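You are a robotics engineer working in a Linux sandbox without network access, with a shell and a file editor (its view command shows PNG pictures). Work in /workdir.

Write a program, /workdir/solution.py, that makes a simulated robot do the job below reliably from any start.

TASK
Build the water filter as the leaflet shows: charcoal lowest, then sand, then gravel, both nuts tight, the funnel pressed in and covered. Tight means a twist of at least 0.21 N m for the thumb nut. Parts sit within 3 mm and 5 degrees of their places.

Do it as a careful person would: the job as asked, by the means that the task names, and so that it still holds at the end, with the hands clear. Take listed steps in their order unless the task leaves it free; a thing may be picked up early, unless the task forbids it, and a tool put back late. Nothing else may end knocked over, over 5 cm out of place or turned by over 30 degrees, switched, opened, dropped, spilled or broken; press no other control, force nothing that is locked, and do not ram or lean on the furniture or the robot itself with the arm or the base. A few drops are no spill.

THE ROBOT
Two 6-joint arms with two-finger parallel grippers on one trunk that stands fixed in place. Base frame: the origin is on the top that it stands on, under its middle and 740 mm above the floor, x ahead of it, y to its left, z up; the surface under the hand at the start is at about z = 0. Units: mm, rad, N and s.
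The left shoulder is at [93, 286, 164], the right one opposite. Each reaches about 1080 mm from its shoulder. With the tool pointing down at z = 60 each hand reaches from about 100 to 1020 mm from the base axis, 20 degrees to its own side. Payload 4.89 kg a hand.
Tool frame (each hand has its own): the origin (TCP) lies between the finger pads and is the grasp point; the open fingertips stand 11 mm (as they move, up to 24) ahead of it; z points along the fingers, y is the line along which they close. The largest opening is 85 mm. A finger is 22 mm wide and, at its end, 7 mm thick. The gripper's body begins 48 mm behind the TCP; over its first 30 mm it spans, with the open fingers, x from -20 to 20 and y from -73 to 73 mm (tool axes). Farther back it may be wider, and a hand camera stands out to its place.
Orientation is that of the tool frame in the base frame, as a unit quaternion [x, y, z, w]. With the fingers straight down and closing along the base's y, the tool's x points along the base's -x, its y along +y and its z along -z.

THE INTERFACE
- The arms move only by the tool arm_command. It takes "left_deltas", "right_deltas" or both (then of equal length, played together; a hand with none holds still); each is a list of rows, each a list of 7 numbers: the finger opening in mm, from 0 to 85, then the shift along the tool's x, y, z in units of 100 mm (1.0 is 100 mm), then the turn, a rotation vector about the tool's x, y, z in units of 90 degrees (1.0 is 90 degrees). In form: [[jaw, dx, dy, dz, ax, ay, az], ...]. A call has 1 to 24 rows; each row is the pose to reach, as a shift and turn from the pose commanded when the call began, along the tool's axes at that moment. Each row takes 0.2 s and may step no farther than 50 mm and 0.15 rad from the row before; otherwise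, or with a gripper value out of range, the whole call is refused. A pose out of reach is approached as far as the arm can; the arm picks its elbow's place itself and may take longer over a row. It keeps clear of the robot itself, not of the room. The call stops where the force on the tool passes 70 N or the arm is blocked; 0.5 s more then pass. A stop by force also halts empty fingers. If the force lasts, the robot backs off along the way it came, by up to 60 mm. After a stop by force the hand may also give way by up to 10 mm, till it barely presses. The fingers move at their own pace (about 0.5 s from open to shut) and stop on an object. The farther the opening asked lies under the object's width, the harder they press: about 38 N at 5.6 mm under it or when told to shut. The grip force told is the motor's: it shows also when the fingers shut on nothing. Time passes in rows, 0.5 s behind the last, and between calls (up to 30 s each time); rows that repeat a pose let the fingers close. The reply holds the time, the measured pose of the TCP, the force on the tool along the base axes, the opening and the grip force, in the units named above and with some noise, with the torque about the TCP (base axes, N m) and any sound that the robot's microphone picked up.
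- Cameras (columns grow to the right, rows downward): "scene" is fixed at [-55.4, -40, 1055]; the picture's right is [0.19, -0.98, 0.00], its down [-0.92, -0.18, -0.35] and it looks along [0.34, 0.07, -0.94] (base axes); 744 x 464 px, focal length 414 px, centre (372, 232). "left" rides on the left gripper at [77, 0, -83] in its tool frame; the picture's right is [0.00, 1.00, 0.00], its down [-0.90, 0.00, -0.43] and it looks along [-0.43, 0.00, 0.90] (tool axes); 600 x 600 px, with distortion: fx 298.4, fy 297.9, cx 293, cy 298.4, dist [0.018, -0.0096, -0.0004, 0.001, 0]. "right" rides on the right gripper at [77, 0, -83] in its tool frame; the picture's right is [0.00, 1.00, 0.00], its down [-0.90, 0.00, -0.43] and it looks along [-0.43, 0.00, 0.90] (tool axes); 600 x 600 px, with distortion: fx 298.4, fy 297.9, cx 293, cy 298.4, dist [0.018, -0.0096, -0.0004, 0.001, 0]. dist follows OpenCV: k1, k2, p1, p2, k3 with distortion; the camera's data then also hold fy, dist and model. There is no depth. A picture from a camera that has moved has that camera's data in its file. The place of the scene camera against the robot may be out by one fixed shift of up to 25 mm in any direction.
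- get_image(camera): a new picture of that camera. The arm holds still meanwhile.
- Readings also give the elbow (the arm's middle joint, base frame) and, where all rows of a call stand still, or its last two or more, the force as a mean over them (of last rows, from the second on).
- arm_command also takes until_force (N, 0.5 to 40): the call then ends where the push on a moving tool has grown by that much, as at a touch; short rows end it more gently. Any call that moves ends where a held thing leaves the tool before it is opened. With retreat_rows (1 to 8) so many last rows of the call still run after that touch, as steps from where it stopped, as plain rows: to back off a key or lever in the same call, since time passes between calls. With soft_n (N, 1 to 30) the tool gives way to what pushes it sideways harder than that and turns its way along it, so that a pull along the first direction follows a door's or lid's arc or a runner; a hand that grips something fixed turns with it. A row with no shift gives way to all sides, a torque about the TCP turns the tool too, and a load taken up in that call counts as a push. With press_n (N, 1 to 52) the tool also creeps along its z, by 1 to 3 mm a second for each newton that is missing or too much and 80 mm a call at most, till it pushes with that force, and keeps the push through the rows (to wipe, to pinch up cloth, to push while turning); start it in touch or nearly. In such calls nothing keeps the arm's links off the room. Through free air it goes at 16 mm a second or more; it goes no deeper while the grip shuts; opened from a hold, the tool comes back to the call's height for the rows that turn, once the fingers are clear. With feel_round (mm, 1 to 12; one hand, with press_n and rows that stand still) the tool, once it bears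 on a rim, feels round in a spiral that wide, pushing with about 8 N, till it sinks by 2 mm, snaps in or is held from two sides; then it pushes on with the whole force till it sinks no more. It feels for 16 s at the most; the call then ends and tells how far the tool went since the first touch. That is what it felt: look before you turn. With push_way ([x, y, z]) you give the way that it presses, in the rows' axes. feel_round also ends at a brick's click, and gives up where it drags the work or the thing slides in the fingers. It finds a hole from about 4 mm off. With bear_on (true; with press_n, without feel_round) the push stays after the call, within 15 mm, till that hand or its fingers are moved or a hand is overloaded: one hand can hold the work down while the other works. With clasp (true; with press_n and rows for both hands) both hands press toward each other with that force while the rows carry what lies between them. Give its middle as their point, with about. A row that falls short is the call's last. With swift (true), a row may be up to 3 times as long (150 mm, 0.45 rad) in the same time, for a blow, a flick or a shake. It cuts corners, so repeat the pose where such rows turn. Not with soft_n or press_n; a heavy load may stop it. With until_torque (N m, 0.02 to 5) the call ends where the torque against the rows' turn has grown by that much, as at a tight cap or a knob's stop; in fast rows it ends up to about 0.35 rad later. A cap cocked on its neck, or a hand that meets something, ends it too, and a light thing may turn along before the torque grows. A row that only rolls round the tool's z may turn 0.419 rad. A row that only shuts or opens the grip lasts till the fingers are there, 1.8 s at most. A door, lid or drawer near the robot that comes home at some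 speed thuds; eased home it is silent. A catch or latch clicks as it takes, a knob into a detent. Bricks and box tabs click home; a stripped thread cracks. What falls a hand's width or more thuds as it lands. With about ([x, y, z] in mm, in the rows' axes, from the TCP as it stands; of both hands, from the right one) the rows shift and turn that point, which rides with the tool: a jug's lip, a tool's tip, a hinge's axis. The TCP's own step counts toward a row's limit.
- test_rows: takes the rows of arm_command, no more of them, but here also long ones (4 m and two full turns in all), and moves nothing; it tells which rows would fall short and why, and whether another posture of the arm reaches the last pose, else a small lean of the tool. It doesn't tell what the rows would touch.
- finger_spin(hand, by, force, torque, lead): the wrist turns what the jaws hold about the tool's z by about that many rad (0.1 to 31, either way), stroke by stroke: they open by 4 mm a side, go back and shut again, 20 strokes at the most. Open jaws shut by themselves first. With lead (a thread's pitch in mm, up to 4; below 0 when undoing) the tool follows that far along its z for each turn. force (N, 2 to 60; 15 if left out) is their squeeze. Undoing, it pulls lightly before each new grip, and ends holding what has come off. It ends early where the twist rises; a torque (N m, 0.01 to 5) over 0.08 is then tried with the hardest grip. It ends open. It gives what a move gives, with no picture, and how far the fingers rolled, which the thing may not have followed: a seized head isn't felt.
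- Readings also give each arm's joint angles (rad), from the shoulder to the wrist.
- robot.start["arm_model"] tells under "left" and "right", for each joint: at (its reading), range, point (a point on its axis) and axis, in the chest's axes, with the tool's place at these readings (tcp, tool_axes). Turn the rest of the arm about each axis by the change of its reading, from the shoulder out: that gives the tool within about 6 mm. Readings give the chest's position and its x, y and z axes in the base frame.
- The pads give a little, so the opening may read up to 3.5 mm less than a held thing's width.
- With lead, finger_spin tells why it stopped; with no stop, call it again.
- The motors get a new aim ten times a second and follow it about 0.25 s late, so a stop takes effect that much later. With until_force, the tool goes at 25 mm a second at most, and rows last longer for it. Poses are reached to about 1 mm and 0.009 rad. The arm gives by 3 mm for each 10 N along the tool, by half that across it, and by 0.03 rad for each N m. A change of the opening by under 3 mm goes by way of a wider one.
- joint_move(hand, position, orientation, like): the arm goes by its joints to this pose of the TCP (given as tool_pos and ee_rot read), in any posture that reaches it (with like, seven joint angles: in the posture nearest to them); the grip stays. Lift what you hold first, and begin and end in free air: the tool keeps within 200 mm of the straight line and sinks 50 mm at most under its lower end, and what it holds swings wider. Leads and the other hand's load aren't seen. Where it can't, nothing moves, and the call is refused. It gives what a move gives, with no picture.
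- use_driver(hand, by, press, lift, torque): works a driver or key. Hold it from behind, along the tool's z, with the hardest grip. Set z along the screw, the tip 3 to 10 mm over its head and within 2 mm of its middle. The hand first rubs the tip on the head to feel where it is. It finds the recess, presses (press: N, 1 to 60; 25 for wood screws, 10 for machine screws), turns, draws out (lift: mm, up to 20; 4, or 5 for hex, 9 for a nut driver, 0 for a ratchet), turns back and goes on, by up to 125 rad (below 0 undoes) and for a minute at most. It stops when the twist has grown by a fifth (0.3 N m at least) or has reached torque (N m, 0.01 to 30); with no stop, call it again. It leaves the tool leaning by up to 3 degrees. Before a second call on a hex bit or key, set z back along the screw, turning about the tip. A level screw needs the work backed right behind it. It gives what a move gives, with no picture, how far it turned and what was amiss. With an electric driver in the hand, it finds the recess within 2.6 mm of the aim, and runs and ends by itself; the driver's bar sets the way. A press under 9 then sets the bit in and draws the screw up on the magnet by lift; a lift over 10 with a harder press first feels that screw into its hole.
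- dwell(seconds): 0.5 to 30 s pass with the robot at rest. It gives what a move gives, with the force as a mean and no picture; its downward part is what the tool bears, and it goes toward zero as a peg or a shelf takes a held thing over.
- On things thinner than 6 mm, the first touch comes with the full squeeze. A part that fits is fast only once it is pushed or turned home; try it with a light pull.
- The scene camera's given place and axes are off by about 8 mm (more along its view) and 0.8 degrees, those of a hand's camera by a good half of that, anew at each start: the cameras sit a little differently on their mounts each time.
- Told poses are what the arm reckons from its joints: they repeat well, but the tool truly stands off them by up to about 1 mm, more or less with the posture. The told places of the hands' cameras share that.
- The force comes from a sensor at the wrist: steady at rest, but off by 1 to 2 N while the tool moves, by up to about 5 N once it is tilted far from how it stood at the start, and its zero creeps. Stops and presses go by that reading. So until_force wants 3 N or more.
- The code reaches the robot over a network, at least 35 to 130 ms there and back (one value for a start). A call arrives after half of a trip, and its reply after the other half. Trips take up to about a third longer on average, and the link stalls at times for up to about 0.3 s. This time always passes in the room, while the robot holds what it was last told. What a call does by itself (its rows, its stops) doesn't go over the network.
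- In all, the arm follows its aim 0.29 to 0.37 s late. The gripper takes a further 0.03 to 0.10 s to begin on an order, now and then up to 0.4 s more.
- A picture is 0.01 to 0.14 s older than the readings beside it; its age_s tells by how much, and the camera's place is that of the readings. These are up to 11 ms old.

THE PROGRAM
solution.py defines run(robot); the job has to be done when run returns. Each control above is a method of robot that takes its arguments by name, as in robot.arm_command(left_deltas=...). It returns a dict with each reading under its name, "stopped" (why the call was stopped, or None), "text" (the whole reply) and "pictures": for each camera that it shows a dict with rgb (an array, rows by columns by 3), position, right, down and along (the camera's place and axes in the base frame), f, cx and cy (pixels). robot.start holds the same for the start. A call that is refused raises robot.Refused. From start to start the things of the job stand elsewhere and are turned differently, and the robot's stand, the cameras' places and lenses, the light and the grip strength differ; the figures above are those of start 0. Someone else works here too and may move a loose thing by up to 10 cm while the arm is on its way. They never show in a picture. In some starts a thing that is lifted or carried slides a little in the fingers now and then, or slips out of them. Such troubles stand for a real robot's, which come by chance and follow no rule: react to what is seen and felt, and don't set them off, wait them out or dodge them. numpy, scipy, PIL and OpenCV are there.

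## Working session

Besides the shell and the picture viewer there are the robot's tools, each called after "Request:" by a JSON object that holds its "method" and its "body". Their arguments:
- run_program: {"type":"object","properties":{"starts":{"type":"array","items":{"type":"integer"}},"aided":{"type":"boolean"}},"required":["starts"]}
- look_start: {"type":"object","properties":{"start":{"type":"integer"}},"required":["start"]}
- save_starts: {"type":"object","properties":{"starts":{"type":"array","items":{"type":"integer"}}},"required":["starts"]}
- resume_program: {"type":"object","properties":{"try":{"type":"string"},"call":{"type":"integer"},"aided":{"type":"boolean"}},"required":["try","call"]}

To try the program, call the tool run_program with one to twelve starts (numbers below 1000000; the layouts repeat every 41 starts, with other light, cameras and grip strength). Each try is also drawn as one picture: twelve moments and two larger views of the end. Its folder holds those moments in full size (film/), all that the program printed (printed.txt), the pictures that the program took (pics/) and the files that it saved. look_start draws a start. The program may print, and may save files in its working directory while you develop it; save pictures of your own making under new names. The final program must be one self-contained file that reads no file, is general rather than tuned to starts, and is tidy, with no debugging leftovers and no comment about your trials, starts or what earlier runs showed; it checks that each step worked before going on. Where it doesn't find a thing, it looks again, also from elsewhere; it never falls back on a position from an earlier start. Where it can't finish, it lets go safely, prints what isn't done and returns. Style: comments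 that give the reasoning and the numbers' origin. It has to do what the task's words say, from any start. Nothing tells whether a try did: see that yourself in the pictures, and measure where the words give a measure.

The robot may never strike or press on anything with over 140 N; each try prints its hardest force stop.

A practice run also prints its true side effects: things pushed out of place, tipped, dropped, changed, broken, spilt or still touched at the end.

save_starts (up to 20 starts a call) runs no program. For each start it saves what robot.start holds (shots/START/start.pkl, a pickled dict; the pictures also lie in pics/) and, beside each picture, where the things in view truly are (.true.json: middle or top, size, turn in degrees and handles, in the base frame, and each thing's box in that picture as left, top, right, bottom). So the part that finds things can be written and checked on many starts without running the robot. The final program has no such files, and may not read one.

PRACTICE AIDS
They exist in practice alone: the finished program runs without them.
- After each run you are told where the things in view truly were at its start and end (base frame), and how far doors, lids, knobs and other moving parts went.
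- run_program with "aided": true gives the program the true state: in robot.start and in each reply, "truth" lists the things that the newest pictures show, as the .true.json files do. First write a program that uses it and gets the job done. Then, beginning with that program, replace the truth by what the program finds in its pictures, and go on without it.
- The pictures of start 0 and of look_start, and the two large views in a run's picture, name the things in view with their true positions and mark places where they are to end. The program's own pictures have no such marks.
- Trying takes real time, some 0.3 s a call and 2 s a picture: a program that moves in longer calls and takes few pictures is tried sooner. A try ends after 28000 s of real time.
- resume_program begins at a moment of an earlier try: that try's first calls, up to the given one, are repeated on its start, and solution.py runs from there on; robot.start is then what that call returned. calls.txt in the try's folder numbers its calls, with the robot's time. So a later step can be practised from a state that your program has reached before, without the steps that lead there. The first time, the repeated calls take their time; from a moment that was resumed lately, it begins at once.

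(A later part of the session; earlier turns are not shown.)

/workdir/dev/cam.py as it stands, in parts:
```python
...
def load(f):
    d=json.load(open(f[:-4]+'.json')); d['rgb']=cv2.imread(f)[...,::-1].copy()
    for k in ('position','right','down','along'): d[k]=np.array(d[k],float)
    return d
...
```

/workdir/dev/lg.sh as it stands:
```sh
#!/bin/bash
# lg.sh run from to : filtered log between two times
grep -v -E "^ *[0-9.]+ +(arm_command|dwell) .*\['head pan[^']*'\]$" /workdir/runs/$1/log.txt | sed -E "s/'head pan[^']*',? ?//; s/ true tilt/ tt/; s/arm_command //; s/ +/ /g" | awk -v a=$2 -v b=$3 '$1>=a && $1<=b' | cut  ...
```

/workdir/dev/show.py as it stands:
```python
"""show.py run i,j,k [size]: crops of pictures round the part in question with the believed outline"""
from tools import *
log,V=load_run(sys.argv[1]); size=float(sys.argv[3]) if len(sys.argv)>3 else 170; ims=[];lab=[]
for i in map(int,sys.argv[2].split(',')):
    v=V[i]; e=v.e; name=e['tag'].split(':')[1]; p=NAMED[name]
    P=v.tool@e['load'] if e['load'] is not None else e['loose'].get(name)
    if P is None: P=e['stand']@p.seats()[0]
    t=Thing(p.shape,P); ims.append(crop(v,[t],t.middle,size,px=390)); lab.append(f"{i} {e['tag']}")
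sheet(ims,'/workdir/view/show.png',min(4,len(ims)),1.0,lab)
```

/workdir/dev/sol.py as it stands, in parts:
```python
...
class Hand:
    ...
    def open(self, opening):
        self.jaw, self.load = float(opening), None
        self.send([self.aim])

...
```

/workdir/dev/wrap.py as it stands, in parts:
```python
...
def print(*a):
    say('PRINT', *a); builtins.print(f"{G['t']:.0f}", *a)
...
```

View /workdir/view/show.png

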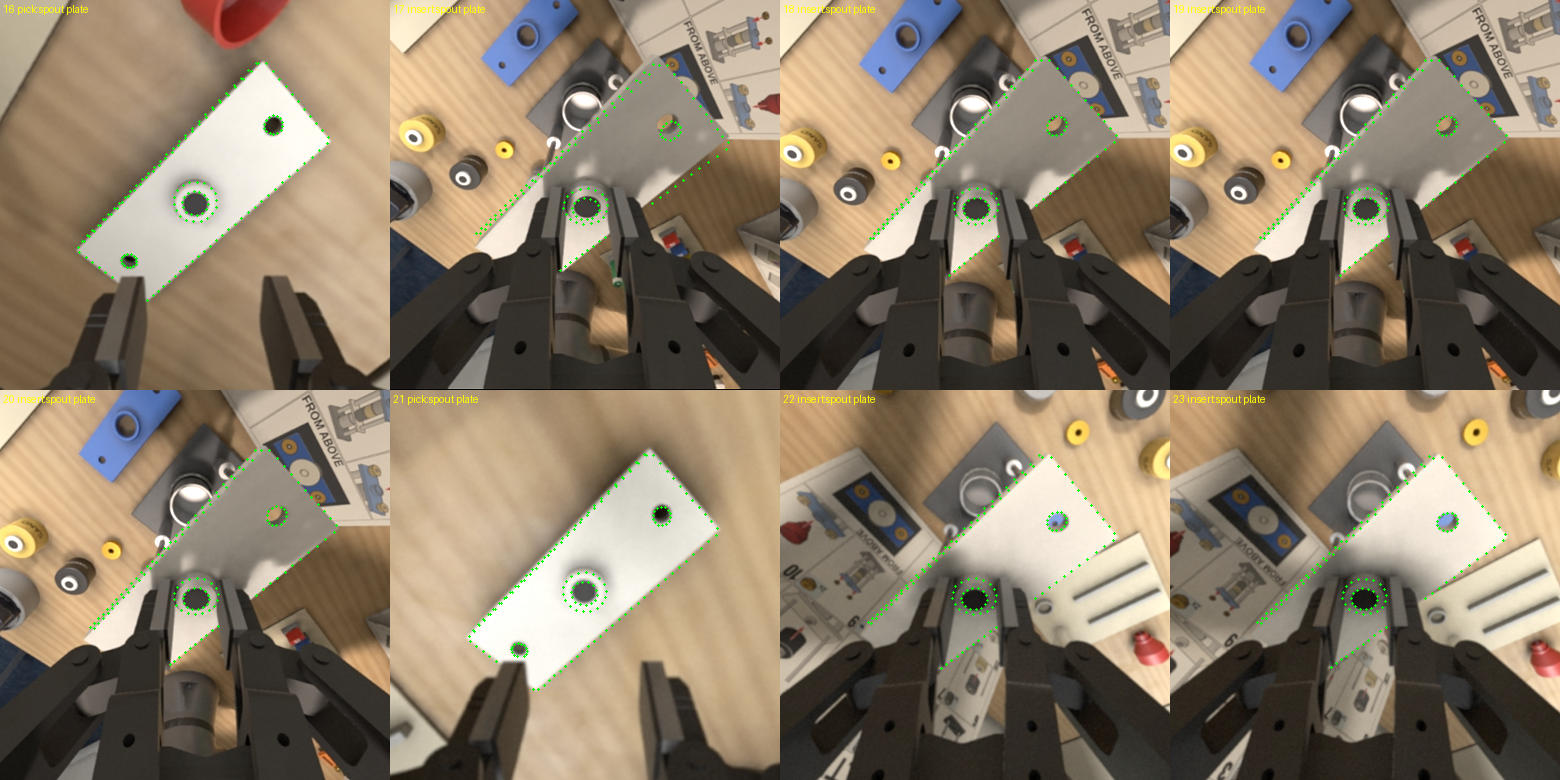

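```bash
cd /workdir && dev/lg.sh 013_start0 329 1400 170 | grep -v -E " stand 0| route "
```

```text
 329.5 load spout plate 0.55 at [359.6 -68.5 263.1] tilt 1.0 | err [-0.4 -0.5 0.1] tt 1 dyaw 0.3 in hand [-0.2 0.3 -0.3] lean 0.7
 333.2 load spout plate 0.56 at [358.2 -70.7 233.4] tilt 0.6 | err [-0.8 -0.7 0.4] tt 1 dyaw 0.3 in hand [-0.2 0.2 -0.4] lean 1.0
 344.9 {'until_force': 4} [358.8, -70.9, 113.3] F [0.0, 0.0, 0.9] w 24.1 ['stopped in row 8 (right hand): TOUCH']
 348.7 inspect:spout plate pic 24
 349.8 off [ 0.4 -0.4 0.5] 0.4 spout plate 0.00 at [358.9 -70.5 82.8] tilt 0.0 | err [-0.1 -0.5 -0.2] tt 0 dyaw 0.3
 349.8 pick:charcoal pic 25
 349.8 grip right spin 60 lean 0 cpu 0.5
 355.3 hover charcoal 0.57 at [130.3 -49.8 20. ] tilt 0.0 | err [-0.7 0.2 -2. ] tt 0
 362.8 shut 52.1 38.4 [130.1 -49.4 39.4] F [-0.1 -0.7 3.3]
 364.3 insert:charcoal pic 26
 368.9 load charcoal 0.51 at [359.3 -68.8 271.1] tilt 1.1 | err [ 0.3 0.2 -0.9] tt 0 in hand [-0.6 -0. -0.3] lean 0.8
 378.1 load charcoal 0.44 at [358.2 -71.4 125. ] tilt 0.6 | err [ 0.2 0.6 -1. ] tt 1 in hand [-0.4 0.1 -0.6] lean 1.1
 382.6 {'until_force': 4} [359.3, -70.7, 128.0] F [0.3, 0.1, 1.4] w 51.4 ['stopped in row 5 (right hand): TOUCH']
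 386.6 inspect:charcoal pic 28
 387.8 off [-0.1 0.2 -1. ] 0.5 charcoal 0.00 at [358.7 -70.4 109.4] tilt 0.0 | err [-0.3 0.6 -0.6] tt 0
 387.8 pick:sand pic 29
 387.8 grip right spin 60 lean 0 cpu 0.4
 392.6 hover sand 0.21 at [124.9 43.7 18.7] tilt 0.0 | err [-0.1 0.7 -3.3] tt 0
 392.6 PRINT sand: it is not where it was
 392.6 recover:sand pic 30
 393.8 survey: pic 30
 466.5 top plate 0.78 at [351.1 50.2 8.6] tilt 0.1 | err [-0.9 0.2 -1.4] tt 0 dyaw 0.2
 466.5 funnel 0.64 at [270.4 372.6 21.6] tilt 62.1 | err [-1.6 0.6 -0.4] tt 62
 466.5 first nut 0.68 at [206.5 -55.9 7.2] tilt 0.0 | err [-0.5 0.1 -0.8] tt 0
 466.5 second nut 0.57 at [ 380. -254.3 6.7] tilt 0.0 | err [-1. -0.3 -1.3] tt 0
 466.5 gravel 0.59 at [ 218.3 -141.5 19.6] tilt 0.0 | err [-1.7 0.5 -2.4] tt 0
 466.5 first sleeve 0.62 at [395.9 250.6 59.2] tilt 0.0 | err [-1.1 0.6 0.2] tt 0
 466.5 second sleeve 0.50 at [408.5 307.4 61.2] tilt 14.6 | err [10.5 7.4 2.2] tt 0
 466.5 lid 0.69 at [ 272.3 -237.3 12.3] tilt 0.0 | err [-0.7 -0.3 -1.7] tt 0
 466.5 sand 0.68 at [123.7 43.1 21. ] tilt 0.0 | err [-1.3 0.1 -1. ] tt 0
 466.5 pick:sand pic 42
 466.5 grip left spin -60 lean 0 cpu 0.5
 484.1 hover sand 0.68 at [124.4 43.4 19.5] tilt 0.0 | err [-0.6 0.4 -2.5] tt 0
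 492.2 shut 51.4 37.8 [124.1 43.3 38.8] F [-0.4 -0.7 -0.1]
 493.7 insert:sand pic 43
 498.5 load sand 0.52 at [359.7 -71.1 272.1] tilt 0.4 | err [-0.3 0.9 -0.9] tt 0 in hand [ 0.2 0.8 -1.5] lean 0.5
 505.7 load sand 0.58 at [358.3 -68.2 160.6] tilt 0.3 | err [ 0.3 0.8 -0.4] tt 0 in hand [ 0.2 0.8 -1.6] lean 0.5
 510.1 {'until_force': 4} [358.4, -70.3, 162.9] F [0.1, -0.2, -0.1] w 51.4 ['stopped in row 4 (left hand): TOUCH']
 514.0 inspect:sand pic 45
 515.1 off [-0.7 -0.3 -0.6] 0.3 sand 0.00 at [358.6 -69.3 145.4] tilt 0.0 | err [-0.4 1.7 -0.6] tt 0
 515.1 pick:gravel pic 46
 515.1 grip left spin -60 lean 0 cpu 0.6
 520.2 hover gravel 0.56 at [ 219.6 -141.6 19.6] tilt 0.0 | err [-0.4 0.4 -2.4] tt 0
 527.9 shut 51.4 37.6 [ 219.3 -141.2 40.1] F [-0.8 0.2 2. ]
 529.4 insert:gravel pic 47
 533.8 load gravel 0.56 at [359.5 -69.4 272.1] tilt 0.5 | err [-0.5 0.6 -0.9] tt 0 in hand [-0.4 0.7 -0.1] lean 0.2
 539.6 load gravel 0.55 at [358.8 -69.9 196.1] tilt 0.2 | err [-0.2 1.1 -0.9] tt 0 in hand [-0.5 0.7 0. ] lean 0.2
 544.2 {'until_force': 4} [357.4, -69.8, 200.1] F [-0.6, -0.1, -0.7] w 51.4 ['stopped in row 5 (left hand): TOUCH']
 548.5 inspect:gravel pic 49
 549.6 off [-1.5 -0. -0.9] 0.1 gravel 0.00 at [358.5 -69.6 181.4] tilt 0.0 | err [ 0.5 1.4 -0.6] tt 0
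 549.6 pick:first sleeve pic 50
 549.6 grip left spin -45 lean 0 cpu 0.6
 555.3 hover first sleeve 0.52 at [397.4 249.3 54.9] tilt 0.0 | err [ 0.4 -0.7 -4.1] tt 0
 562.2 shut 19.9 38.1 [397.7 249.4 105.3] F [-0.4 -0.2 -0.2]
 563.9 insert:first sleeve pic 51
 569.1 load first sleeve 0.67 at [414.2 -60. 305.6] tilt 0.8 | err [ 1.2 0. -3.4] tt 0 in hand [-0.5 0.8 -1.5] lean 0.7
 572.4 load first sleeve 0.67 at [411.4 -60.4 285.9] tilt 0.4 | err [ 0.4 0.6 -3.1] tt 1 in hand [-0.2 0.8 -2. ] lean 0.6
 578.2 {'until_force': 4} [413.3, -61.0, 277.6] F [2.3, -1.1, -3.1] w 19.9 ['stopped in row 11 (left hand): TOUCH']
 588.6 {'press_n': 8, 'feel_round': 4} [415.9, -61.6, 198.9] F [0.1, 0.2, -0.3] w 19.9 ['the left tool went since the first touch: [2.6, -0.3, -74.3]']
 592.5 {'until_force': 4} [415.9, -61.4, 188.0] F [0.2, -0.8, 0.0] w 19.9 ['stopped in row 5 (left hand): TOUCH']
 594.9 inspect:first sleeve pic 53
 596.1 off [ 0.6 -0.3 0.2] 0.2 first sleeve 0.00 at [412.8 -60.3 142.2] tilt 0.0 | err [-1.2 0.7 0.2] tt 0
 596.1 pick:second sleeve pic 54
 596.1 grip left spin -120 lean 0 cpu 0.5
 603.3 hover second sleeve 0.74 at [397.7 291.3 59. ] tilt 9.2 | err [-0.3 -8.7 -0. ] tt 0
 603.3 PRINT second sleeve: it has moved a little
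 603.3 recover:second sleeve pic 55
 604.5 pick:second sleeve pic 55
 604.5 grip left spin 30 lean 0 cpu 0.5
 613.1 hover second sleeve 0.44 at [399.3 301.2 53.4] tilt 0.1 | err [ 1.3 1.2 -5.6] tt 0
 613.1 PRINT second sleeve: it has moved a little
 613.1 recover:second sleeve pic 56
 614.4 pick:second sleeve pic 56
 614.4 grip left spin 15 lean 0 cpu 0.5
 618.3 hover second sleeve 0.44 at [398.5 300.9 55.1] tilt 0.1 | err [ 0.5 0.9 -3.9] tt 0
 625.4 shut 18.5 37.3 [398.7 300.6 105.7] F [ 0.4 -0.7 1. ]
 627.0 insert:second sleeve pic 57
 632.4 load second sleeve 0.49 at [303.3 -79.6 304.6] tilt 0.7 | err [ 1.3 0.4 -3.4] tt 0 in hand [-0.6 0.7 -0.7] lean 0.6
 636.0 load second sleeve 0.56 at [308.4 -58.6 278.7] tilt 31.4 | err [ 8.4 20.4 -10.3] tt 1 in hand [16.8 13.6 11.2] lean 31.0
 646.6 {'until_force': 4} [324.9, -96.8, 203.6] F [0.2, -0.2, -2.2] w 18.5 ['stopped in row 1 (left hand): TOUCH']
 652.5 {'press_n': 8, 'feel_round': 4} [321.9, -100.3, 197.2] F [-0.3, -1.7, -0.9] w 18.5 ['the left tool went since the first touch: [-2.5, -3.4, -6.0]', 'stopped in row
 652.5 PRINT second sleeve: stopped in row 8 (left hand): it sank and bears again, or is held from two sides; the commanded pose is now the measured one
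 652.5 recover:second sleeve pic 59
 652.5 set_down:second sleeve pic 59
 664.6 pick:second sleeve pic 59
 664.6 grip left spin -60 lean 0 cpu 0.5
 671.3 hover second sleeve 0.49 at [144.5 51.7 49.7] tilt 15.8 | err [-42.5 -14.3 40.7] tt 90
 671.3 PRINT second sleeve: it has moved a little
 671.3 recover:second sleeve pic 60
 672.5 pick:second sleeve pic 60
 672.5 grip left spin -45 lean 0 cpu 0.5
 676.4 hover second sleeve 0.35 at [146.5 63.5 43.4] tilt 29.5 | err [-40.5 -2.5 34.4] tt 90
 676.4 PRINT second sleeve: it is not where it was
 676.4 recover:second sleeve pic 61
 677.4 survey: pic 61
 747.8 top plate 0.79 at [351. 50.1 8.7] tilt 0.2 | err [-1. 0.1 -1.3] tt 0 dyaw 0.2
 747.8 funnel 0.66 at [270.3 372.6 21. ] tilt 62.1 | err [-1.7 0.6 -1. ] tt 62
 747.8 first nut 0.68 at [206.5 -56. 7.4] tilt 0.0 | err [-0.5 -0. -0.6] tt 0
 747.8 second nut 0.58 at [ 379.9 -254.3 8.7] tilt 0.0 | err [-1.1 -0.3 0.7] tt 0
 747.8 lid 0.69 at [ 272.3 -237.1 12.3] tilt 0.0 | err [-0.7 -0.1 -1.7] tt 0
 747.8 second sleeve 0.55 at [ 473.1 -130. 17.3] tilt 83.5 | err [ 59.1 -69. -124.7] tt 0
 747.8 pick:second sleeve pic 73
 747.8 PRINT second sleeve: no hand can grip it where it lies
 747.8 PRINT Not done: second sleeve, top plate, first nut, second nut, funnel, lid
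 770.0 end
```

```bash
cd /workdir/dev && python3 show.py 013_start0 29,50,51,52,54,55,57,58 220
```

```text
(no output)
```

View /workdir/view/show.png

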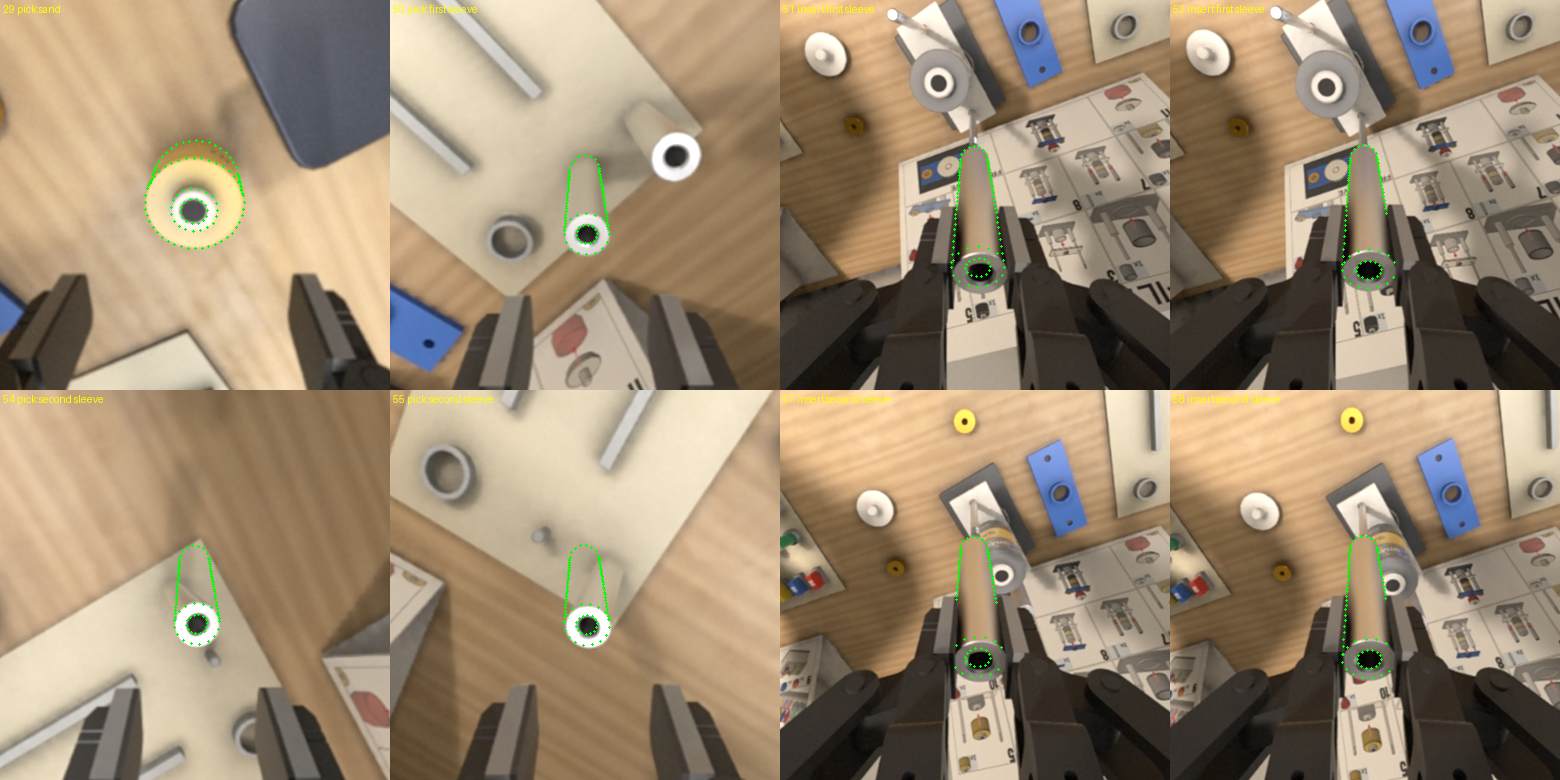

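```bash
cd /workdir && dev/lg.sh 013_start22 80 900 160 | grep -v -E " stand 0| route |^ ?[0-9.]+ (sand|top plate|funnel|first nut|second nut|charcoal|gravel|lid|cup) 0" | sed -n '12,110p'
```

```text
 159.5 {'until_force': 4} [271.8, -38.6, 64.3] F [-0.1, -0.1, 0.7] w 53.8 ['stopped in row 4 (right hand): TOUCH']
 163.2 inspect:cup pic 15
 164.4 off [0.2 0.3 0.2] 0.2 cup 0.00 at [272.2 -37.7 38. ] tilt 0.0 | err [0.2 0.3 0. ] tt 0
 164.4 pick:spout plate pic 16
 164.4 grip left spin 135 lean 0 cpu 0.5
 187.4 hover spout plate 0.80 at [124.9 182.1 16.7] tilt 27.1 | err [ 0.9 -0.9 -1.3] tt 29 dyaw -0.6
 194.7 shut 24.0 36.7 [111.5 177.7 44.3] F [ 0. 1.9 -2.3]
 196.2 insert:spout plate pic 17
 206.6 load spout plate 0.00 at [272.2 -37.6 263.1] tilt 0.2 | err [ 0.2 -0.6 1.1] tt 2 dyaw -7.6 in hand [-0. -0. -0.] lean 0.0
 210.3 load spout plate 0.00 at [271.8 -40.7 233.5] tilt 0.2 | err [ 0.8 -0.7 0.5] tt 2 dyaw -7.6 in hand [-0. -0. -0.] lean 0.0
 213.0 {'until_force': 4} [272.3, -40.2, 257.1] F [-0.3, 0.2, 0.9] w 23.7 ['stopped in row 6 (left hand): TOUCH']
 231.4 {'press_n': 8, 'feel_round': 4} [273.5, -40.3, 256.8] F [1.8, 3.2, 8.3] w 23.7 ['the left tool went since the first touch: [1.3, -0.3, -0.1]', ]
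 236.0 load spout plate 0.00 at [273.5 -40.4 232.8] tilt 0.3 | err [-0.5 -0.4 0.8] tt 0 dyaw -7.6 in hand [-0. -0. -0.] lean 0.0
 238.7 {'until_force': 4} [272.3, -39.7, 257.3] F [-0.6, 0.2, 0.6] w 23.7 ['stopped in row 5 (left hand): TOUCH']
 257.1 {'press_n': 8, 'feel_round': 4} [273.1, -39.4, 256.8] F [0.9, 2.3, 7.1] w 23.7 ['the left tool went since the first touch: [1.0, 0.3, -0.1]', ]
 261.6 load spout plate 0.00 at [272.3 -39.6 232.6] tilt 0.3 | err [ 0.3 -0.6 0.6] tt 0 dyaw -8.9 in hand [-0. -0. -0.] lean 0.0
 264.3 {'until_force': 4} [272.9, -40.3, 256.9] F [-0.1, -0.4, 0.2] w 23.7 ['stopped in row 5 (left hand): TOUCH']
 282.8 {'press_n': 8, 'feel_round': 4} [273.8, -40.1, 256.7] F [-1.0, 3.2, 8.4] w 23.7 ['the left tool went since the first touch: [1.0, 0.1, -0.1]', ]
 286.1 PRINT spout plate: it will not go into its seat
 286.1 recover:spout plate pic 21
 286.1 set_down:spout plate pic 21
 291.9 {} [470.0, 293.2, 362.1] F [0.1, -0.3, -0.2] w 18.9 ['heard: thud']
 293.0 {} [470.2, 313.9, 360.5] F [-0.6, 0.1, 0.8] w 0.0 ['stopped in row 3 (left hand): the held thing left the tool']
 293.0 PRINT spout plate: it left the fingers
 293.0 recover:spout plate pic 21
 294.1 survey: pic 21
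 372.2 first sleeve 0.59 at [292.3 315.8 57.8] tilt 0.0 | err [ 1.3 -0.2 -1.2] tt 0
 372.2 second sleeve 0.52 at [305.6 259. 59. ] tilt 10.1 | err [ -1.4 -10. 0. ] tt 0
 372.2 spout plate 0.84 at [469.5 318.8 10.3] tilt 1.1 | err [ 1.5 -1.2 -1.7] tt 0 dyaw -0.6
 372.2 pick:spout plate pic 33
 372.2 grip left spin -45 lean 0 cpu 0.7
 405.9 hover spout plate 0.79 at [469.1 318.7 10.8] tilt 1.3 | err [ 1.1 -1.3 -1.2] tt 0 dyaw -0.5
 413.2 shut 24.0 37.0 [469.1 319.3 41.3] F [0. 0.6 2.9]
 414.6 PRINT spout plate: it left the fingers
 414.6 recover:spout plate pic 34
 415.7 survey: pic 34
 487.6 first sleeve 0.59 at [292.8 311.1 58.1] tilt 5.0 | err [ 1.8 -4.9 -0.9] tt 0
 487.6 second sleeve 0.52 at [305.5 258.9 59.1] tilt 10.1 | err [ -1.5 -10.1 0.1] tt 0
 487.6 spout plate 0.85 at [468.4 317. 10.4] tilt 1.1 | err [ 1.4 -1. -1.6] tt 0 dyaw -0.1
 487.6 pick:spout plate pic 46
 487.6 grip left spin -45 lean 0 cpu 0.8
 522.9 hover spout plate 0.79 at [467.9 317.1 10.5] tilt 1.6 | err [ 0.9 -0.9 -1.5] tt 0 dyaw 0.1
 530.3 shut 24.0 36.2 [467.1 317.8 41.1] F [0. 0.4 2.7]
 531.8 insert:spout plate pic 47
 538.1 load spout plate 0.67 at [274.2 -38.7 262.5] tilt 0.5 | err [ 1.2 -0.7 -1.5] tt 1 dyaw 0.2 in hand [-0.5 -0.7 0.2] lean 0.5
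 541.8 load spout plate 0.68 at [272.2 -40.2 233.2] tilt 0.5 | err [ 0.2 -0.2 -1.8] tt 0 dyaw 0.3 in hand [-0.6 -0.7 0.4] lean 0.9
 553.9 {'until_force': 4} [271.5, -40.0, 112.6] F [-0.1, 0.5, 1.0] w 24.0 ['stopped in row 8 (left hand): TOUCH']
 557.8 inspect:spout plate pic 49
 558.9 off [-0.6 -0.4 -0.5] 0.3 spout plate 0.00 at [272.2 -40.3 82.8] tilt 0.0 | err [ 0.2 -0.3 -0.2] tt 0 dyaw -0.4
 558.9 pick:charcoal pic 50
 558.9 grip left spin -75 lean 0 cpu 0.4
 566.1 hover charcoal 0.74 at [ 151.7 -253. 19.5] tilt 0.0 | err [-0.3 -1. -2.5] tt 0
 573.8 shut 51.8 36.8 [ 152.3 -253.6 39.1] F [-0.4 0.3 0.9]
 575.3 insert:charcoal pic 51
 580.2 load charcoal 0.64 at [271.5 -40.3 271.9] tilt 0.5 | err [ 0.5 -1.3 -2.1] tt 0 in hand [ 0.4 -0.5 0.2] lean 0.3
 589.5 load charcoal 0.62 at [272.1 -39.6 124. ] tilt 0.2 | err [ 0.1 -1.6 -2. ] tt 0 in hand [ 0.5 -0.6 0.2] lean 0.4
 594.4 {'until_force': 4} [272.3, -40.1, 127.1] F [-0.5, 0.6, 0.2] w 51.8 ['stopped in row 5 (left hand): TOUCH']
 598.1 inspect:charcoal pic 53
 599.3 off [ 0.2 -0. -1.6] 0.2 charcoal 0.00 at [272. -39.5 109.4] tilt 0.0 | err [ 1. -1.5 -0.6] tt 0
 599.3 pick:sand pic 54
 599.3 grip left spin -60 lean 0 cpu 0.6
 603.7 hover sand 0.75 at [ 136. -107.5 18.7] tilt 0.0 | err [ 0. -1.5 -3.3] tt 0
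 611.4 shut 51.5 37.1 [ 136. -107.8 37.9] F [0.5 0.5 0. ]
 612.9 insert:sand pic 55
 617.1 load sand 0.61 at [270.8 -39.4 273.1] tilt 0.1 | err [-0.2 -1.4 -1.9] tt 0 in hand [ 0.5 -0.5 -1.1] lean 0.2
 624.4 load sand 0.63 at [271.8 -38.8 159.8] tilt 0.2 | err [-0.2 -1.8 -2.2] tt 0 in hand [ 0.6 -0.6 -1.3] lean 0.4
 629.1 {'until_force': 4} [272.4, -40.5, 162.1] F [-0.4, 0.5, 0.3] w 51.5 ['stopped in row 5 (left hand): TOUCH']
 633.0 inspect:sand pic 57
 634.1 off [ 0.3 -0.5 -1.6] 0.2 sand 0.00 at [271.7 -39.7 145.4] tilt 0.0 | err [-0.3 -0.7 -0.6] tt 0
 634.1 pick:gravel pic 58
 634.1 grip left spin -30 lean 0 cpu 0.7
 638.8 hover gravel 0.64 at [392.3 -31.8 18.6] tilt 0.0 | err [ 1.3 -1.8 -3.4] tt 0
 646.5 shut 51.5 36.2 [392.7 -32.1 37.8] F [-0.1 1.3 0.4]
 647.9 insert:gravel pic 59
 652.1 load gravel 0.58 at [271.2 -39.3 272.9] tilt 0.1 | err [ 0.2 -2.3 -2.1] tt 0 in hand [ 0.7 -0.4 -0.9] lean 0.3
 658.0 load gravel 0.55 at [271.6 -39.8 196.7] tilt 0.1 | err [-0.4 -1.8 -2.3] tt 0 in hand [ 1. -0.5 -1.2] lean 0.2
 662.9 {'until_force': 4} [272.9, -40.6, 198.0] F [-0.5, 0.6, 0.2] w 51.5 ['stopped in row 5 (left hand): TOUCH']
 666.6 inspect:gravel pic 61
 667.8 off [ 0. -0. -1.5] 0.2 gravel 0.00 at [272. -39.6 181.4] tilt 0.0 | err [ 0. -0.6 -0.6] tt 0
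 667.8 pick:first sleeve pic 62
 667.8 grip left spin -30 lean 0 cpu 0.5
 674.0 hover first sleeve 0.58 at [294.8 313.2 55.1] tilt 2.2 | err [ 3.8 -2.8 -3.9] tt 0
 681.1 shut 19.8 36.3 [293.3 314.8 106. ] F [0.3 1.1 0.6]
 682.8 insert:first sleeve pic 63
 688.0 load first sleeve 0.60 at [281.1 16.9 305.4] tilt 0.9 | err [ 1.1 -4.1 -3.6] tt 2 in hand [ 0. -0.5 -0.5] lean 0.8
 691.5 load first sleeve 0.57 at [279.9 16.2 285.9] tilt 0.4 | err [ 0.9 -3.8 -3.1] tt 1 in hand [ 0.4 -0.6 -0.8] lean 1.3
 695.6 {'until_force': 4} [280.7, 16.3, 323.7] F [0.0, 0.5, 0.5] w 19.8 ['stopped in row 2 (left hand): TOUCH']
 710.2 {'press_n': 8, 'feel_round': 4} [281.1, 12.6, 243.7] F [0.0, 0.9, -1.3] w 19.8 ['the left tool went since the first touch: [0.6, -3.8, -80.0]', ]
 717.0 {'until_force': 4} [281.2, 13.2, 188.4] F [-0.4, 0.7, 0.0] w 19.8 ['stopped in row 19 (left hand): TOUCH']
 719.8 inspect:first sleeve pic 65
 720.9 off [-0.1 0.1 -0.9] 0.1 first sleeve 0.00 at [280. 16. 142.2] tilt 0.0 | err [-0. -1. 0.2] tt 0
 720.9 pick:second sleeve pic 66
 720.9 grip left spin -45 lean 0 cpu 0.5
 726.7 hover second sleeve 0.54 at [309.1 265.4 56. ] tilt 2.0 | err [ 2.1 -3.6 -3. ] tt 0
 726.7 PRINT second sleeve: it has moved a little
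 726.7 recover:second sleeve pic 67
 728.0 pick:second sleeve pic 67
 728.0 grip left spin -45 lean 0 cpu 0.5
 731.8 hover second sleeve 0.55 at [309. 266.3 57.2] tilt 2.0 | err [ 2. -2.7 -1.8] tt 0
```

```bash
cd /workdir && dev/lg.sh 013_start2 80 900 150 | grep -v -E " stand 0| route | grip |inspect:|insert:" | head -90
```

```text
 88.1 calibrate cpu 14 [array([2. , 1.4, 0.1]), array([ 1.1, -0.1, 4.2])]
 88.1 sand 0.64 at [444.2 -66.8 21.2] tilt 0.0 | err [-0.8 1.2 -0.8] tt 0
 88.1 top plate 0.85 at [181.2 262.6 9.9] tilt 0.2 | err [-0.8 0.6 -0.1] tt 0 dyaw -0.0
 88.1 funnel 0.80 at [374.8 234.5 31.6] tilt 0.0 | err [-1.2 0.5 0.6] tt 0
 88.1 first nut 0.68 at [ 274.7 -270.3 8.8] tilt 0.0 | err [-0.3 -0.3 0.8] tt 0
 88.1 second nut 0.64 at [ 416.2 -178.9 7.3] tilt 0.0 | err [ 0.2 0.1 -0.7] tt 0
 88.1 charcoal 0.76 at [436.2 68.7 21.4] tilt 0.0 | err [-0.8 0.7 -0.6] tt 0
 88.1 gravel 0.63 at [ 328.6 -176.2 21.5] tilt 0.0 | err [-0.4 0.8 -0.5] tt 0
 88.1 spout plate 0.81 at [354.2 397.7 12.1] tilt 0.4 | err [-0.8 0.7 0.1] tt 0 dyaw 0.5
 88.1 first sleeve 0.57 at [464.3 264.1 60. ] tilt 0.0 | err [-0.7 1.1 1. ] tt 0
 88.1 second sleeve 0.52 at [464.1 314.2 59.8] tilt 0.0 | err [-0.9 1.2 0.8] tt 0
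 88.1 lid 0.77 at [ 408.3 -256.7 11.8] tilt 0.0 | err [ 0.3 0.3 -2.2] tt 0
 88.1 cup 0.70 at [178.8 -5.5 25.6] tilt 0.0 | err [-1.2 0.5 -0.4] tt 0
 88.1 pick:cup pic 12
 129.8 hover cup 0.52 at [183.9 2.5 21.5] tilt 18.3 | err [ 3.9 8.5 -4.5] tt 0
 129.8 PRINT cup: it has moved a little
 129.8 recover:cup pic 13
 131.2 pick:cup pic 13
 135.3 hover cup 0.77 at [180.5 -2.9 24.9] tilt 0.9 | err [ 0.5 3.1 -1.1] tt 0
 135.3 PRINT cup: it has moved a little
 135.3 recover:cup pic 14
 136.6 pick:cup pic 14
 140.7 hover cup 0.56 at [182.9 0.6 24.1] tilt 16.1 | err [ 2.9 6.6 -1.9] tt 0
 140.7 PRINT cup: it has moved a little
 140.7 recover:cup pic 15
 142.0 pick:cup pic 15
 146.1 hover cup 0.78 at [180.5 -3.3 25.1] tilt 0.8 | err [ 0.5 2.7 -0.9] tt 0
 146.1 PRINT cup: it has moved a little
 146.1 recover:cup pic 16
 147.5 pick:cup pic 16
 151.6 hover cup 0.63 at [180.6 -3.4 23.3] tilt 0.8 | err [ 0.6 2.6 -2.7] tt 0
 159.6 shut 53.9 20.9 [181.1 -3.4 50.9] F [-0.2 -0.1 0.8]
 165.4 load cup 0.53 at [323.6 16.9 278. ] tilt 1.5 | err [ 0.6 0.9 -2. ] tt 1 in hand [ 0.7 -0.1 -0.5] lean 1.4
 177.8 load cup 0.55 at [325.3 18.2 52.8] tilt 0.4 | err [ 1.3 1.2 -2.2] tt 0 in hand [ 1.2 -0.1 -0.7] lean 1.4
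 182.5 {'until_force': 4} [325.3, 18.5, 63.2] F [0.1, 0.2, 0.9] w 53.9 ['stopped in row 4 (right hand): TOUCH']
 187.5 off [-0.7 -0.4 0.5] 0.2 cup 0.00 at [324.9 17.9 38. ] tilt 0.0 | err [0.9 0.9 0. ] tt 0
 187.5 pick:spout plate pic 20
 208.5 hover spout plate 0.78 at [354.6 397.6 10.9] tilt 2.2 | err [-0.4 0.6 -1.1] tt 0 dyaw 0.2
 215.9 shut 24.0 20.5 [353.5 397.9 41.4] F [ 0.5 -0.5 1. ]
 223.2 load spout plate 0.71 at [326.6 18.9 263. ] tilt 1.2 | err [0.6 0.9 0. ] tt 2 dyaw -0.4 in hand [-0. 1.2 -1.2] lean 1.3
 227.1 load spout plate 0.70 at [323. 18.3 234. ] tilt 0.7 | err [0. 1.3 1. ] tt 1 dyaw -0.4 in hand [-0. 1.1 -1.4] lean 1.8
 230.3 {'until_force': 4} [322.4, 17.1, 253.1] F [0.1, -0.1, -1.5] w 24.0 ['stopped in row 6 (left hand): TOUCH']
 241.2 {'press_n': 8, 'feel_round': 4} [324.1, 16.5, 173.2] F [0.1, 0.1, -1.5] w 24.0 ['the left tool went since the first touch: [2.0, -0.2, -79.0]']
 248.5 {'until_force': 4} [324.4, 16.6, 112.9] F [-0.1, 0.0, 0.2] w 24.0 ['stopped in row 22 (left hand): TOUCH']
 252.3 off [-0.8 -1.2 0.6] 0.4 spout plate 0.00 at [323.2 18. 82.8] tilt 0.0 | err [-2.8 2. -0.2] tt 0 dyaw 0.2
 252.3 pick:charcoal pic 24
 257.0 hover charcoal 0.70 at [436.3 68.4 19.8] tilt 0.0 | err [-0.7 0.4 -2.2] tt 0
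 264.8 shut 51.9 20.3 [436.8 67.9 39.6] F [ 0.2 -0.4 -0.2]
 270.3 load charcoal 0.60 at [323.8 19. 273. ] tilt 0.4 | err [0.8 1. 0. ] tt 0 in hand [ 0.3 1.2 -1.3] lean 0.3
 279.8 load charcoal 0.60 at [324.4 17.9 124.9] tilt 0.2 | err [ 0.4 0.9 -0.1] tt 0 in hand [ 0.3 1.1 -1.3] lean 0.4
 284.5 {'until_force': 4} [323.0, 17.0, 127.3] F [0.6, 0.2, -0.4] w 51.9 ['stopped in row 4 (left hand): TOUCH']
 289.7 off [-0.5 -0.5 -0.4] 0.3 charcoal 0.00 at [323.6 17.8 109.4] tilt 0.0 | err [-0.4 0.8 -0.6] tt 0
 289.7 pick:sand pic 28
 295.0 hover sand 0.76 at [443.6 -66.8 21.4] tilt 0.0 | err [-1.4 1.2 -0.6] tt 0
 302.8 shut 51.7 20.7 [444. -67. 41.] F [ 0.1 0.1 -0.8]
 308.4 load sand 0.59 at [324.5 19. 271.9] tilt 0.1 | err [-0.5 1. -0.1] tt 0 in hand [ 0. 1.2 -0.4] lean 0.2
 315.8 load sand 0.61 at [323.1 17.8 161.5] tilt 0.2 | err [0.1 0.8 0.5] tt 0 in hand [ 0. 1.1 -0.5] lean 0.1
 320.6 {'until_force': 4} [322.3, 17.1, 164.8] F [0.2, -0.2, 0.1] w 51.7 ['stopped in row 4 (left hand): TOUCH']
 325.8 off [-1.3 -0.5 -0.6] 0.3 sand 0.00 at [323.7 18. 145.4] tilt 0.0 | err [ 0.7 1. -0.6] tt 0
 325.8 pick:gravel pic 32
 330.6 hover gravel 0.65 at [ 328.3 -176.2 20.5] tilt 0.0 | err [-0.7 0.8 -1.5] tt 0
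 338.5 shut 51.9 20.7 [ 328.4 -176. 40.1] F [ 0. -0.3 0. ]
 344.5 load gravel 0.56 at [324.7 18.7 273. ] tilt 0.4 | err [ 0.7 0.7 -0. ] tt 0 in hand [-0.6 1.3 -0.8] lean 0.2
 350.5 load gravel 0.56 at [322.3 17.9 197.1] tilt 0.2 | err [0.3 0.9 0.1] tt 0 in hand [-0.3 1.2 -1.2] lean 0.3
 355.1 {'until_force': 4} [321.6, 16.9, 199.9] F [0.0, -0.2, 0.1] w 51.9 ['stopped in row 4 (left hand): TOUCH']
 360.1 off [-1.2 -0.1 -0.2] 0.5 gravel 0.00 at [322.9 18.1 181.4] tilt 0.0 | err [-0.1 1.1 -0.6] tt 0
 360.1 pick:first sleeve pic 36
 365.2 hover first sleeve 0.46 at [464.2 264.3 59.8] tilt 0.0 | err [-0.8 1.3 0.8] tt 0
 372.4 shut 20.0 20.9 [464.8 264. 110.1] F [ 0.5 -0.5 0.4]
 378.6 load first sleeve 0.60 at [323.3 73.9 304.7] tilt 0.3 | err [ 0.3 0.9 -0.3] tt 0 in hand [-0.6 1.2 0.4] lean 0.5
 382.4 load first sleeve 0.59 at [323. 74.2 285.7] tilt 0.1 | err [ 0. 1.2 -0.3] tt 0 in hand [-0.7 1.2 0.6] lean 0.6
 389.3 {'until_force': 4} [322.3, 74.1, 258.5] F [1.8, 0.3, -1.6] w 20.0 ['stopped in row 16 (left hand): TOUCH']
 415.2 {'press_n': 8, 'feel_round': 4} [323.7, 74.5, 191.9] F [3.1, 2.9, 4.7] w 20.0 ['the left tool went since the first touch: [0.8, 0.7, -1.2]']
 421.7 off [ 1.3 -0.1 -0.3] 0.2 first sleeve 0.00 at [322.8 75.8 142.2] tilt 0.0 | err [-2.2 0.8 0.2] tt 0
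 421.7 pick:second sleeve pic 40
 431.3 hover second sleeve 0.34 at [472. 323.5 64.4] tilt 14.9 | err [ 7. 10.5 5.4] tt 0
 431.3 PRINT second sleeve: it is not where it was
 431.3 recover:second sleeve pic 41
 432.6 survey: pic 41
 513.6 top plate 0.84 at [180.8 262.7 9.1] tilt 0.1 | err [-1.2 0.7 -0.9] tt 0 dyaw 0.0
 513.6 funnel 0.79 at [374.7 234.5 31.7] tilt 0.0 | err [-1.3 0.5 0.7] tt 0
 513.6 first nut 0.67 at [ 274.8 -270.3 8.9] tilt 0.0 | err [-0.2 -0.3 0.9] tt 0
 513.6 second nut 0.64 at [ 416.2 -178.9 7.3] tilt 0.0 | err [ 0.2 0.1 -0.7] tt 0
 513.6 lid 0.77 at [ 408.2 -256.6 12.3] tilt 0.0 | err [ 0.2 0.4 -1.7] tt 0
 513.6 second sleeve 0.50 at [ 525.2 -165.1 12.2] tilt 90.0 | err [ 200.2 -240.1 -129.8] tt 0
 513.6 pick:second sleeve pic 53
 513.6 recover:second sleeve pic 53
 529.3 pick:second sleeve pic 53
 529.3 recover:second sleeve pic 53
 530.5 pick:second sleeve pic 53
```

```bash
cd /workdir && dev/lg.sh 013_start22 731 1400 210 | grep -v -E " stand 0| route | grip |inspect:|insert:" | head -70
```

```text
 731.8 hover second sleeve 0.55 at [309. 266.3 57.2] tilt 2.0 | err [ 2. -2.7 -1.8] tt 0
 739.0 shut 18.2 36.7 [308. 267.9 108. ] F [-0.5 1. 0.6]
 746.6 load second sleeve 0.65 at [263.2 -94.3 304.1] tilt 1.8 | err [-0.8 -1.3 -1.9] tt 2 in hand [ 0.5 -0.7 -0.4] lean 1.7
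 750.2 load second sleeve 0.61 at [264. -95. 285.5] tilt 0.5 | err [-1. -1. -1.5] tt 1 in hand [ 0.5 -0.8 -0.5] lean 1.8
 762.0 {'until_force': 4} [263.9, -94.7, 191.0] F [-0.8, -0.1, 0.6] w 18.2 ['stopped in row 8 (left hand): TOUCH']
 767.3 off [-0.2 -0.1 0.1] 0.5 second sleeve 0.00 at [264.1 -94.8 142.2] tilt 0.0 | err [ 0.1 -0.8 0.2] tt 0
 767.3 pick:top plate pic 71
 776.9 hover top plate 0.71 at [238.6 223.5 24.8] tilt 0.2 | err [ 1.6 -0.5 -2.2] tt 0 dyaw 0.3
 784.8 shut 32.0 37.2 [239.3 223.2 48.9] F [-0.6 1.1 0.1]
 791.5 load top plate 0.68 at [272.6 -41.3 253.5] tilt 0.6 | err [ 0.6 -1.3 -1.5] tt 0 dyaw -0.3 in hand [ 0.4 -0.8 5. ] lean 0.2
 795.0 load top plate 0.72 at [271.7 -38.9 240.1] tilt 0.6 | err [ 0.7 -0.9 -1.9] tt 0 dyaw -0.2 in hand [ 0.5 -0.8 5. ] lean 0.3
 801.8 {'until_force': 4} [272.8, -39.3, 233.4] F [-0.2, 1.1, -0.3] w 32.0 ['stopped in row 8 (left hand): TOUCH']
 807.3 off [-0.3 -0.3 -0.8] 0.2 top plate 0.00 at [271.9 -39.8 205.7] tilt 0.0 | err [-0.1 -0.8 -0.3] tt 0 dyaw -0.5
 807.3 pick:first nut pic 75
 836.8 hover first nut 0.65 at [ 503.3 -271.2 7.9] tilt 0.0 | err [ 0.3 0.8 -0.1] tt 0
 844.5 shut 30.1 36.3 [ 503.6 -270.5 28.3] F [-0.1 0.2 1.4]
 852.2 load first nut 0.66 at [279.2 15.5 258.4] tilt 0.5 | err [ 0.2 1.5 -1.6] tt 1 in hand [-0. 0.4 0.9] lean 0.6
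 855.9 load first nut 0.65 at [280.8 18.6 237.4] tilt 0.2 | err [ 0.8 1.6 -1.6] tt 1 in hand [-0.4 0.6 1.3] lean 0.6
 861.1 {'until_force': 4} [280.5, 17.4, 240.2] F [0.8, 1.7, 0.7] w 30.1 ['stopped in row 7 (right hand): TOUCH']
 862.3 tighten:first nut pic 78
 928.4 finger_spin {'hand': 'right', 'by': 31, 'force': 15, 'torque': 0.3, 'lead': 1.25} [279.4, 17.1, 235.9] F [-0.2, -0.1, 0.0] w 44.5 ['fingers rolled: 18.5', 'strokes: 7']
 989.9 finger_spin {'hand': 'right', 'by': 31, 'force': 15, 'torque': 0.3, 'lead': 1.25} [279.2, 16.9, 232.7] F [-0.3, 0.7, 1.3] w 44.5 ['fingers rolled: 15.708', 'strokes: 6']
1024.0 finger_spin {'hand': 'right', 'by': 31, 'force': 15, 'torque': 0.3, 'lead': 1.25} [279.3, 17.2, 232.2] F [-0.9, 0.2, 1.1] w 44.5 ['fingers rolled: 3.997', 'strokes: 4', 'stopped: the twist at the wrist r
1027.7 off [ 0.2 1. -1.3] 0.5 first nut 0.00 at [279.3 18.4 212. ] tilt 0.0 | err [-0.7 1.4 0. ] tt 0
1027.7 pick:second nut pic 79
1032.8 hover second nut 0.66 at [ 63.3 -91.2 4.1] tilt 0.0 | err [ 0.3 1.8 -3.9] tt 0
1040.1 shut 29.4 36.7 [ 63.6 -91.2 24.8] F [-0.3 0.4 1. ]
1046.2 load second nut 0.58 at [263.6 -91.4 259.3] tilt 0.6 | err [ 1.6 1.6 -2.7] tt 1 in hand [-0.1 0.6 -0.9] lean 0.5
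1049.7 load second nut 0.60 at [263.2 -92.7 239.1] tilt 0.5 | err [ 1.2 1.3 -1.9] tt 0 in hand [ 0.4 0.6 -1.5] lean 0.7
1055.5 {'until_force': 4} [265.1, -92.6, 241.7] F [0.6, 0.6, 0.0] w 29.4 ['stopped in row 6 (right hand): TOUCH']
1056.7 tighten:second nut pic 82
1120.3 finger_spin {'hand': 'right', 'by': 31, 'force': 15, 'torque': 0.3, 'lead': 1.25} [263.6, -94.1, 237.6] F [-0.5, 0.4, 0.6] w 44.5 ['fingers rolled: 18.326', 'strokes: 7']
1180.9 finger_spin {'hand': 'right', 'by': 31, 'force': 15, 'torque': 0.3, 'lead': 1.25} [262.7, -94.5, 234.1] F [-0.6, 0.5, 1.2] w 44.5 ['fingers rolled: 15.708', 'strokes: 6']
1224.6 finger_spin {'hand': 'right', 'by': 31, 'force': 15, 'torque': 0.3, 'lead': 1.25} [262.7, -94.5, 232.8] F [-1.0, 0.8, 0.5] w 44.5 ['fingers rolled: 6.318', 'strokes: 5', 'stopped: the twist at the wrist 
1228.5 off [ 0.6 0.9 -1.6] 0.6 second nut 0.00 at [263. -93.2 212. ] tilt 0.0 | err [0. 1.8 0. ] tt 0
1228.5 pick:funnel pic 83
1233.9 hover funnel 0.78 at [ 333.3 -172.7 25.4] tilt 0.0 | err [ 0.3 0.3 -0.6] tt 0
1241.6 shut 57.9 36.8 [ 334.1 -172.6 52.2] F [-1.3 0.5 4.5]
1247.5 load funnel 0.68 at [270.6 -36.9 276.2] tilt 0.1 | err [-0.4 1.1 -0.8] tt 0 in hand [0.4 0.6 0.1] lean 0.0
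1251.4 load funnel 0.77 at [271. -38. 248.7] tilt 0.2 | err [-0. 1. -0.3] tt 0 in hand [ 0.6 0.6 -0.1] lean 0.1
1256.5 {'until_force': 4} [271.4, -38.3, 257.8] F [-4.0, -0.8, 0.4] w 57.9 ['heard: snap', 'stopped in row 7 (right hand): TOUCH']
1266.0 off [ 0.1 0.2 -0.3] 0.3 funnel 0.00 at [270.9 -38.1 231.8] tilt 0.0 | err [-0.1 0.9 -0.2] tt 0
1266.0 pick:lid pic 87
1272.0 hover lid 0.74 at [ 376.9 -300.8 10.6] tilt 0.0 | err [-0.1 1.2 -3.4] tt 0
1279.2 shut 16.0 36.7 [ 377.3 -301.4 35.2] F [-1. 0.6 1.5]
1285.8 load lid 0.55 at [270.7 -38.1 299.1] tilt 0.7 | err [ 0.7 0.9 -2.9] tt 0 in hand [-0.4 0.3 -0. ] lean 0.8
1289.4 load lid 0.52 at [272. -38. 278.7] tilt 0.6 | err [ 1. 1. -3.3] tt 1 in hand [-0.3 0.2 -0. ] lean 1.3
1294.7 {'until_force': 4} [270.2, -37.6, 286.2] F [-0.6, 0.2, 2.2] w 16.0 ['stopped in row 6 (right hand): TOUCH']
1300.2 off [ 0.2 0.9 -2. ] 0.2 lid 0.00 at [271. -38.2 263.3] tilt 0.0 | err [ 1. -0.2 -0.7] tt 0
1310.2 end
```

```bash
cd /workdir && ls shots | wc -l && python3 - <<'E'
import json,glob
for name in ('spout plate','top plate'):
    out=[]
    for s in range(40):
        T=[]
        for f in glob.glob(f'shots/{s}/pics/*.true.json'):
            d=json.load(open(f)); d=d if isinstance(d,list) else d.get('things',d)
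            T+=[t for t in d if t['name']==name]
        if T: t=T[0]; out.append((s,t.get('tilt'),t['centre'][2]))
    print(name,out)
print(T[0])
E
cat dev/truth.py | head -20
```

```text
40
spout plate [(0, 0, 12.0), (1, 0, 12.0), (2, 0, 12.0), (3, 7, 12.0), (4, 0, 20.0), (5, 2, 20.0), (6, 0, 12.0), (7, 21, 12.0), (8, 0, 12.0), (9, 0, 12.0), (10, 5, 17.0), (11, 0, 12.0), (12, 0, 17.0), (13, 22, 13.0), (14, 0, 12.0), (15, 0, 12.0), (16, 25, 17.0), (17, 12, 13.0), (18, 12, 18.0), (19, 0, 12.0), (20, 0, 12.0), (21, 7, 12.0), (22, 29, 18.0), (23, 4, 17.0), (24, 10, 17.0), (25, 0, 12.0), (26, 15, 15.0), (27, 0, 12.0), (28, 0, 12.0), (29, 0, 12.0), (30, 0, 12.0), (32, 0, 12.0), (33, 12, 18.0), (34, 12, 19.0), (35, 0, 12.0), (36, 0, 12.0), (37, 0, 12.0), (38, 0, 12.0), (39, 0, 12.0)]
top plate [(0, 0, 10.0), (1, 6, 13.0), (2, 0, 10.0), (3, 6, 12.0), (4, 0, 27.0), (5, 0, 10.0), (6, 0, 27.0), (7, 0, 27.0), (8, 0, 27.0), (9, 7, 19.0), (10, 0, 10.0), (11, 12, 25.0), (12, 23, 19.0), (13, 9, 21.0), (14, 9, 21.0), (15, 9, 20.0), (16, 0, 10.0), (17, 5, 12.0), (18, 0, 10.0), (19, 0, 15.0), (20, 0, 27.0), (21, 7, 19.0), (22, 0, 27.0), (23, 0, 10.0), (24, 3, 13.0), (25, 0, 27.0), (26, 0, 27.0), (27, 0, 10.0), (28, 9, 20.0), (29, 20, 18.0), (30, 12, 19.0), (31, 17, 25.0), (32, 0, 10.0), (33, 9, 20.0), (34, 3, 13.0), (35, 0, 10.0), (36, 17, 23.0), (37, 11, 24.0), (38, 15, 25.0), (39, 12, 24.0)]
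{'name': 'top plate', 'centre': [184.0, 339.0, 24.0], 'size': [144.0, 54.0, 19.0], 'yaw': -60.0, 'tilt': 12, 'foot_top_z': [0.0, 48.0], 'box': [147, 268, 216, 300]}
import json,glob
def truth(s):
    T={}
    for f in glob.glob(f'/workdir/shots/{s}/pics/000_*.true.json'):
        for t in json.load(open(f))['things']:
            T[(t['name'],tuple(t['centre']))]=t
    return list(T.values())
```

```bash
cd /workdir/dev && python3 show.py 013_start22 16,17,33,47,71,72,87,88 200
```

```text
(no output)
```

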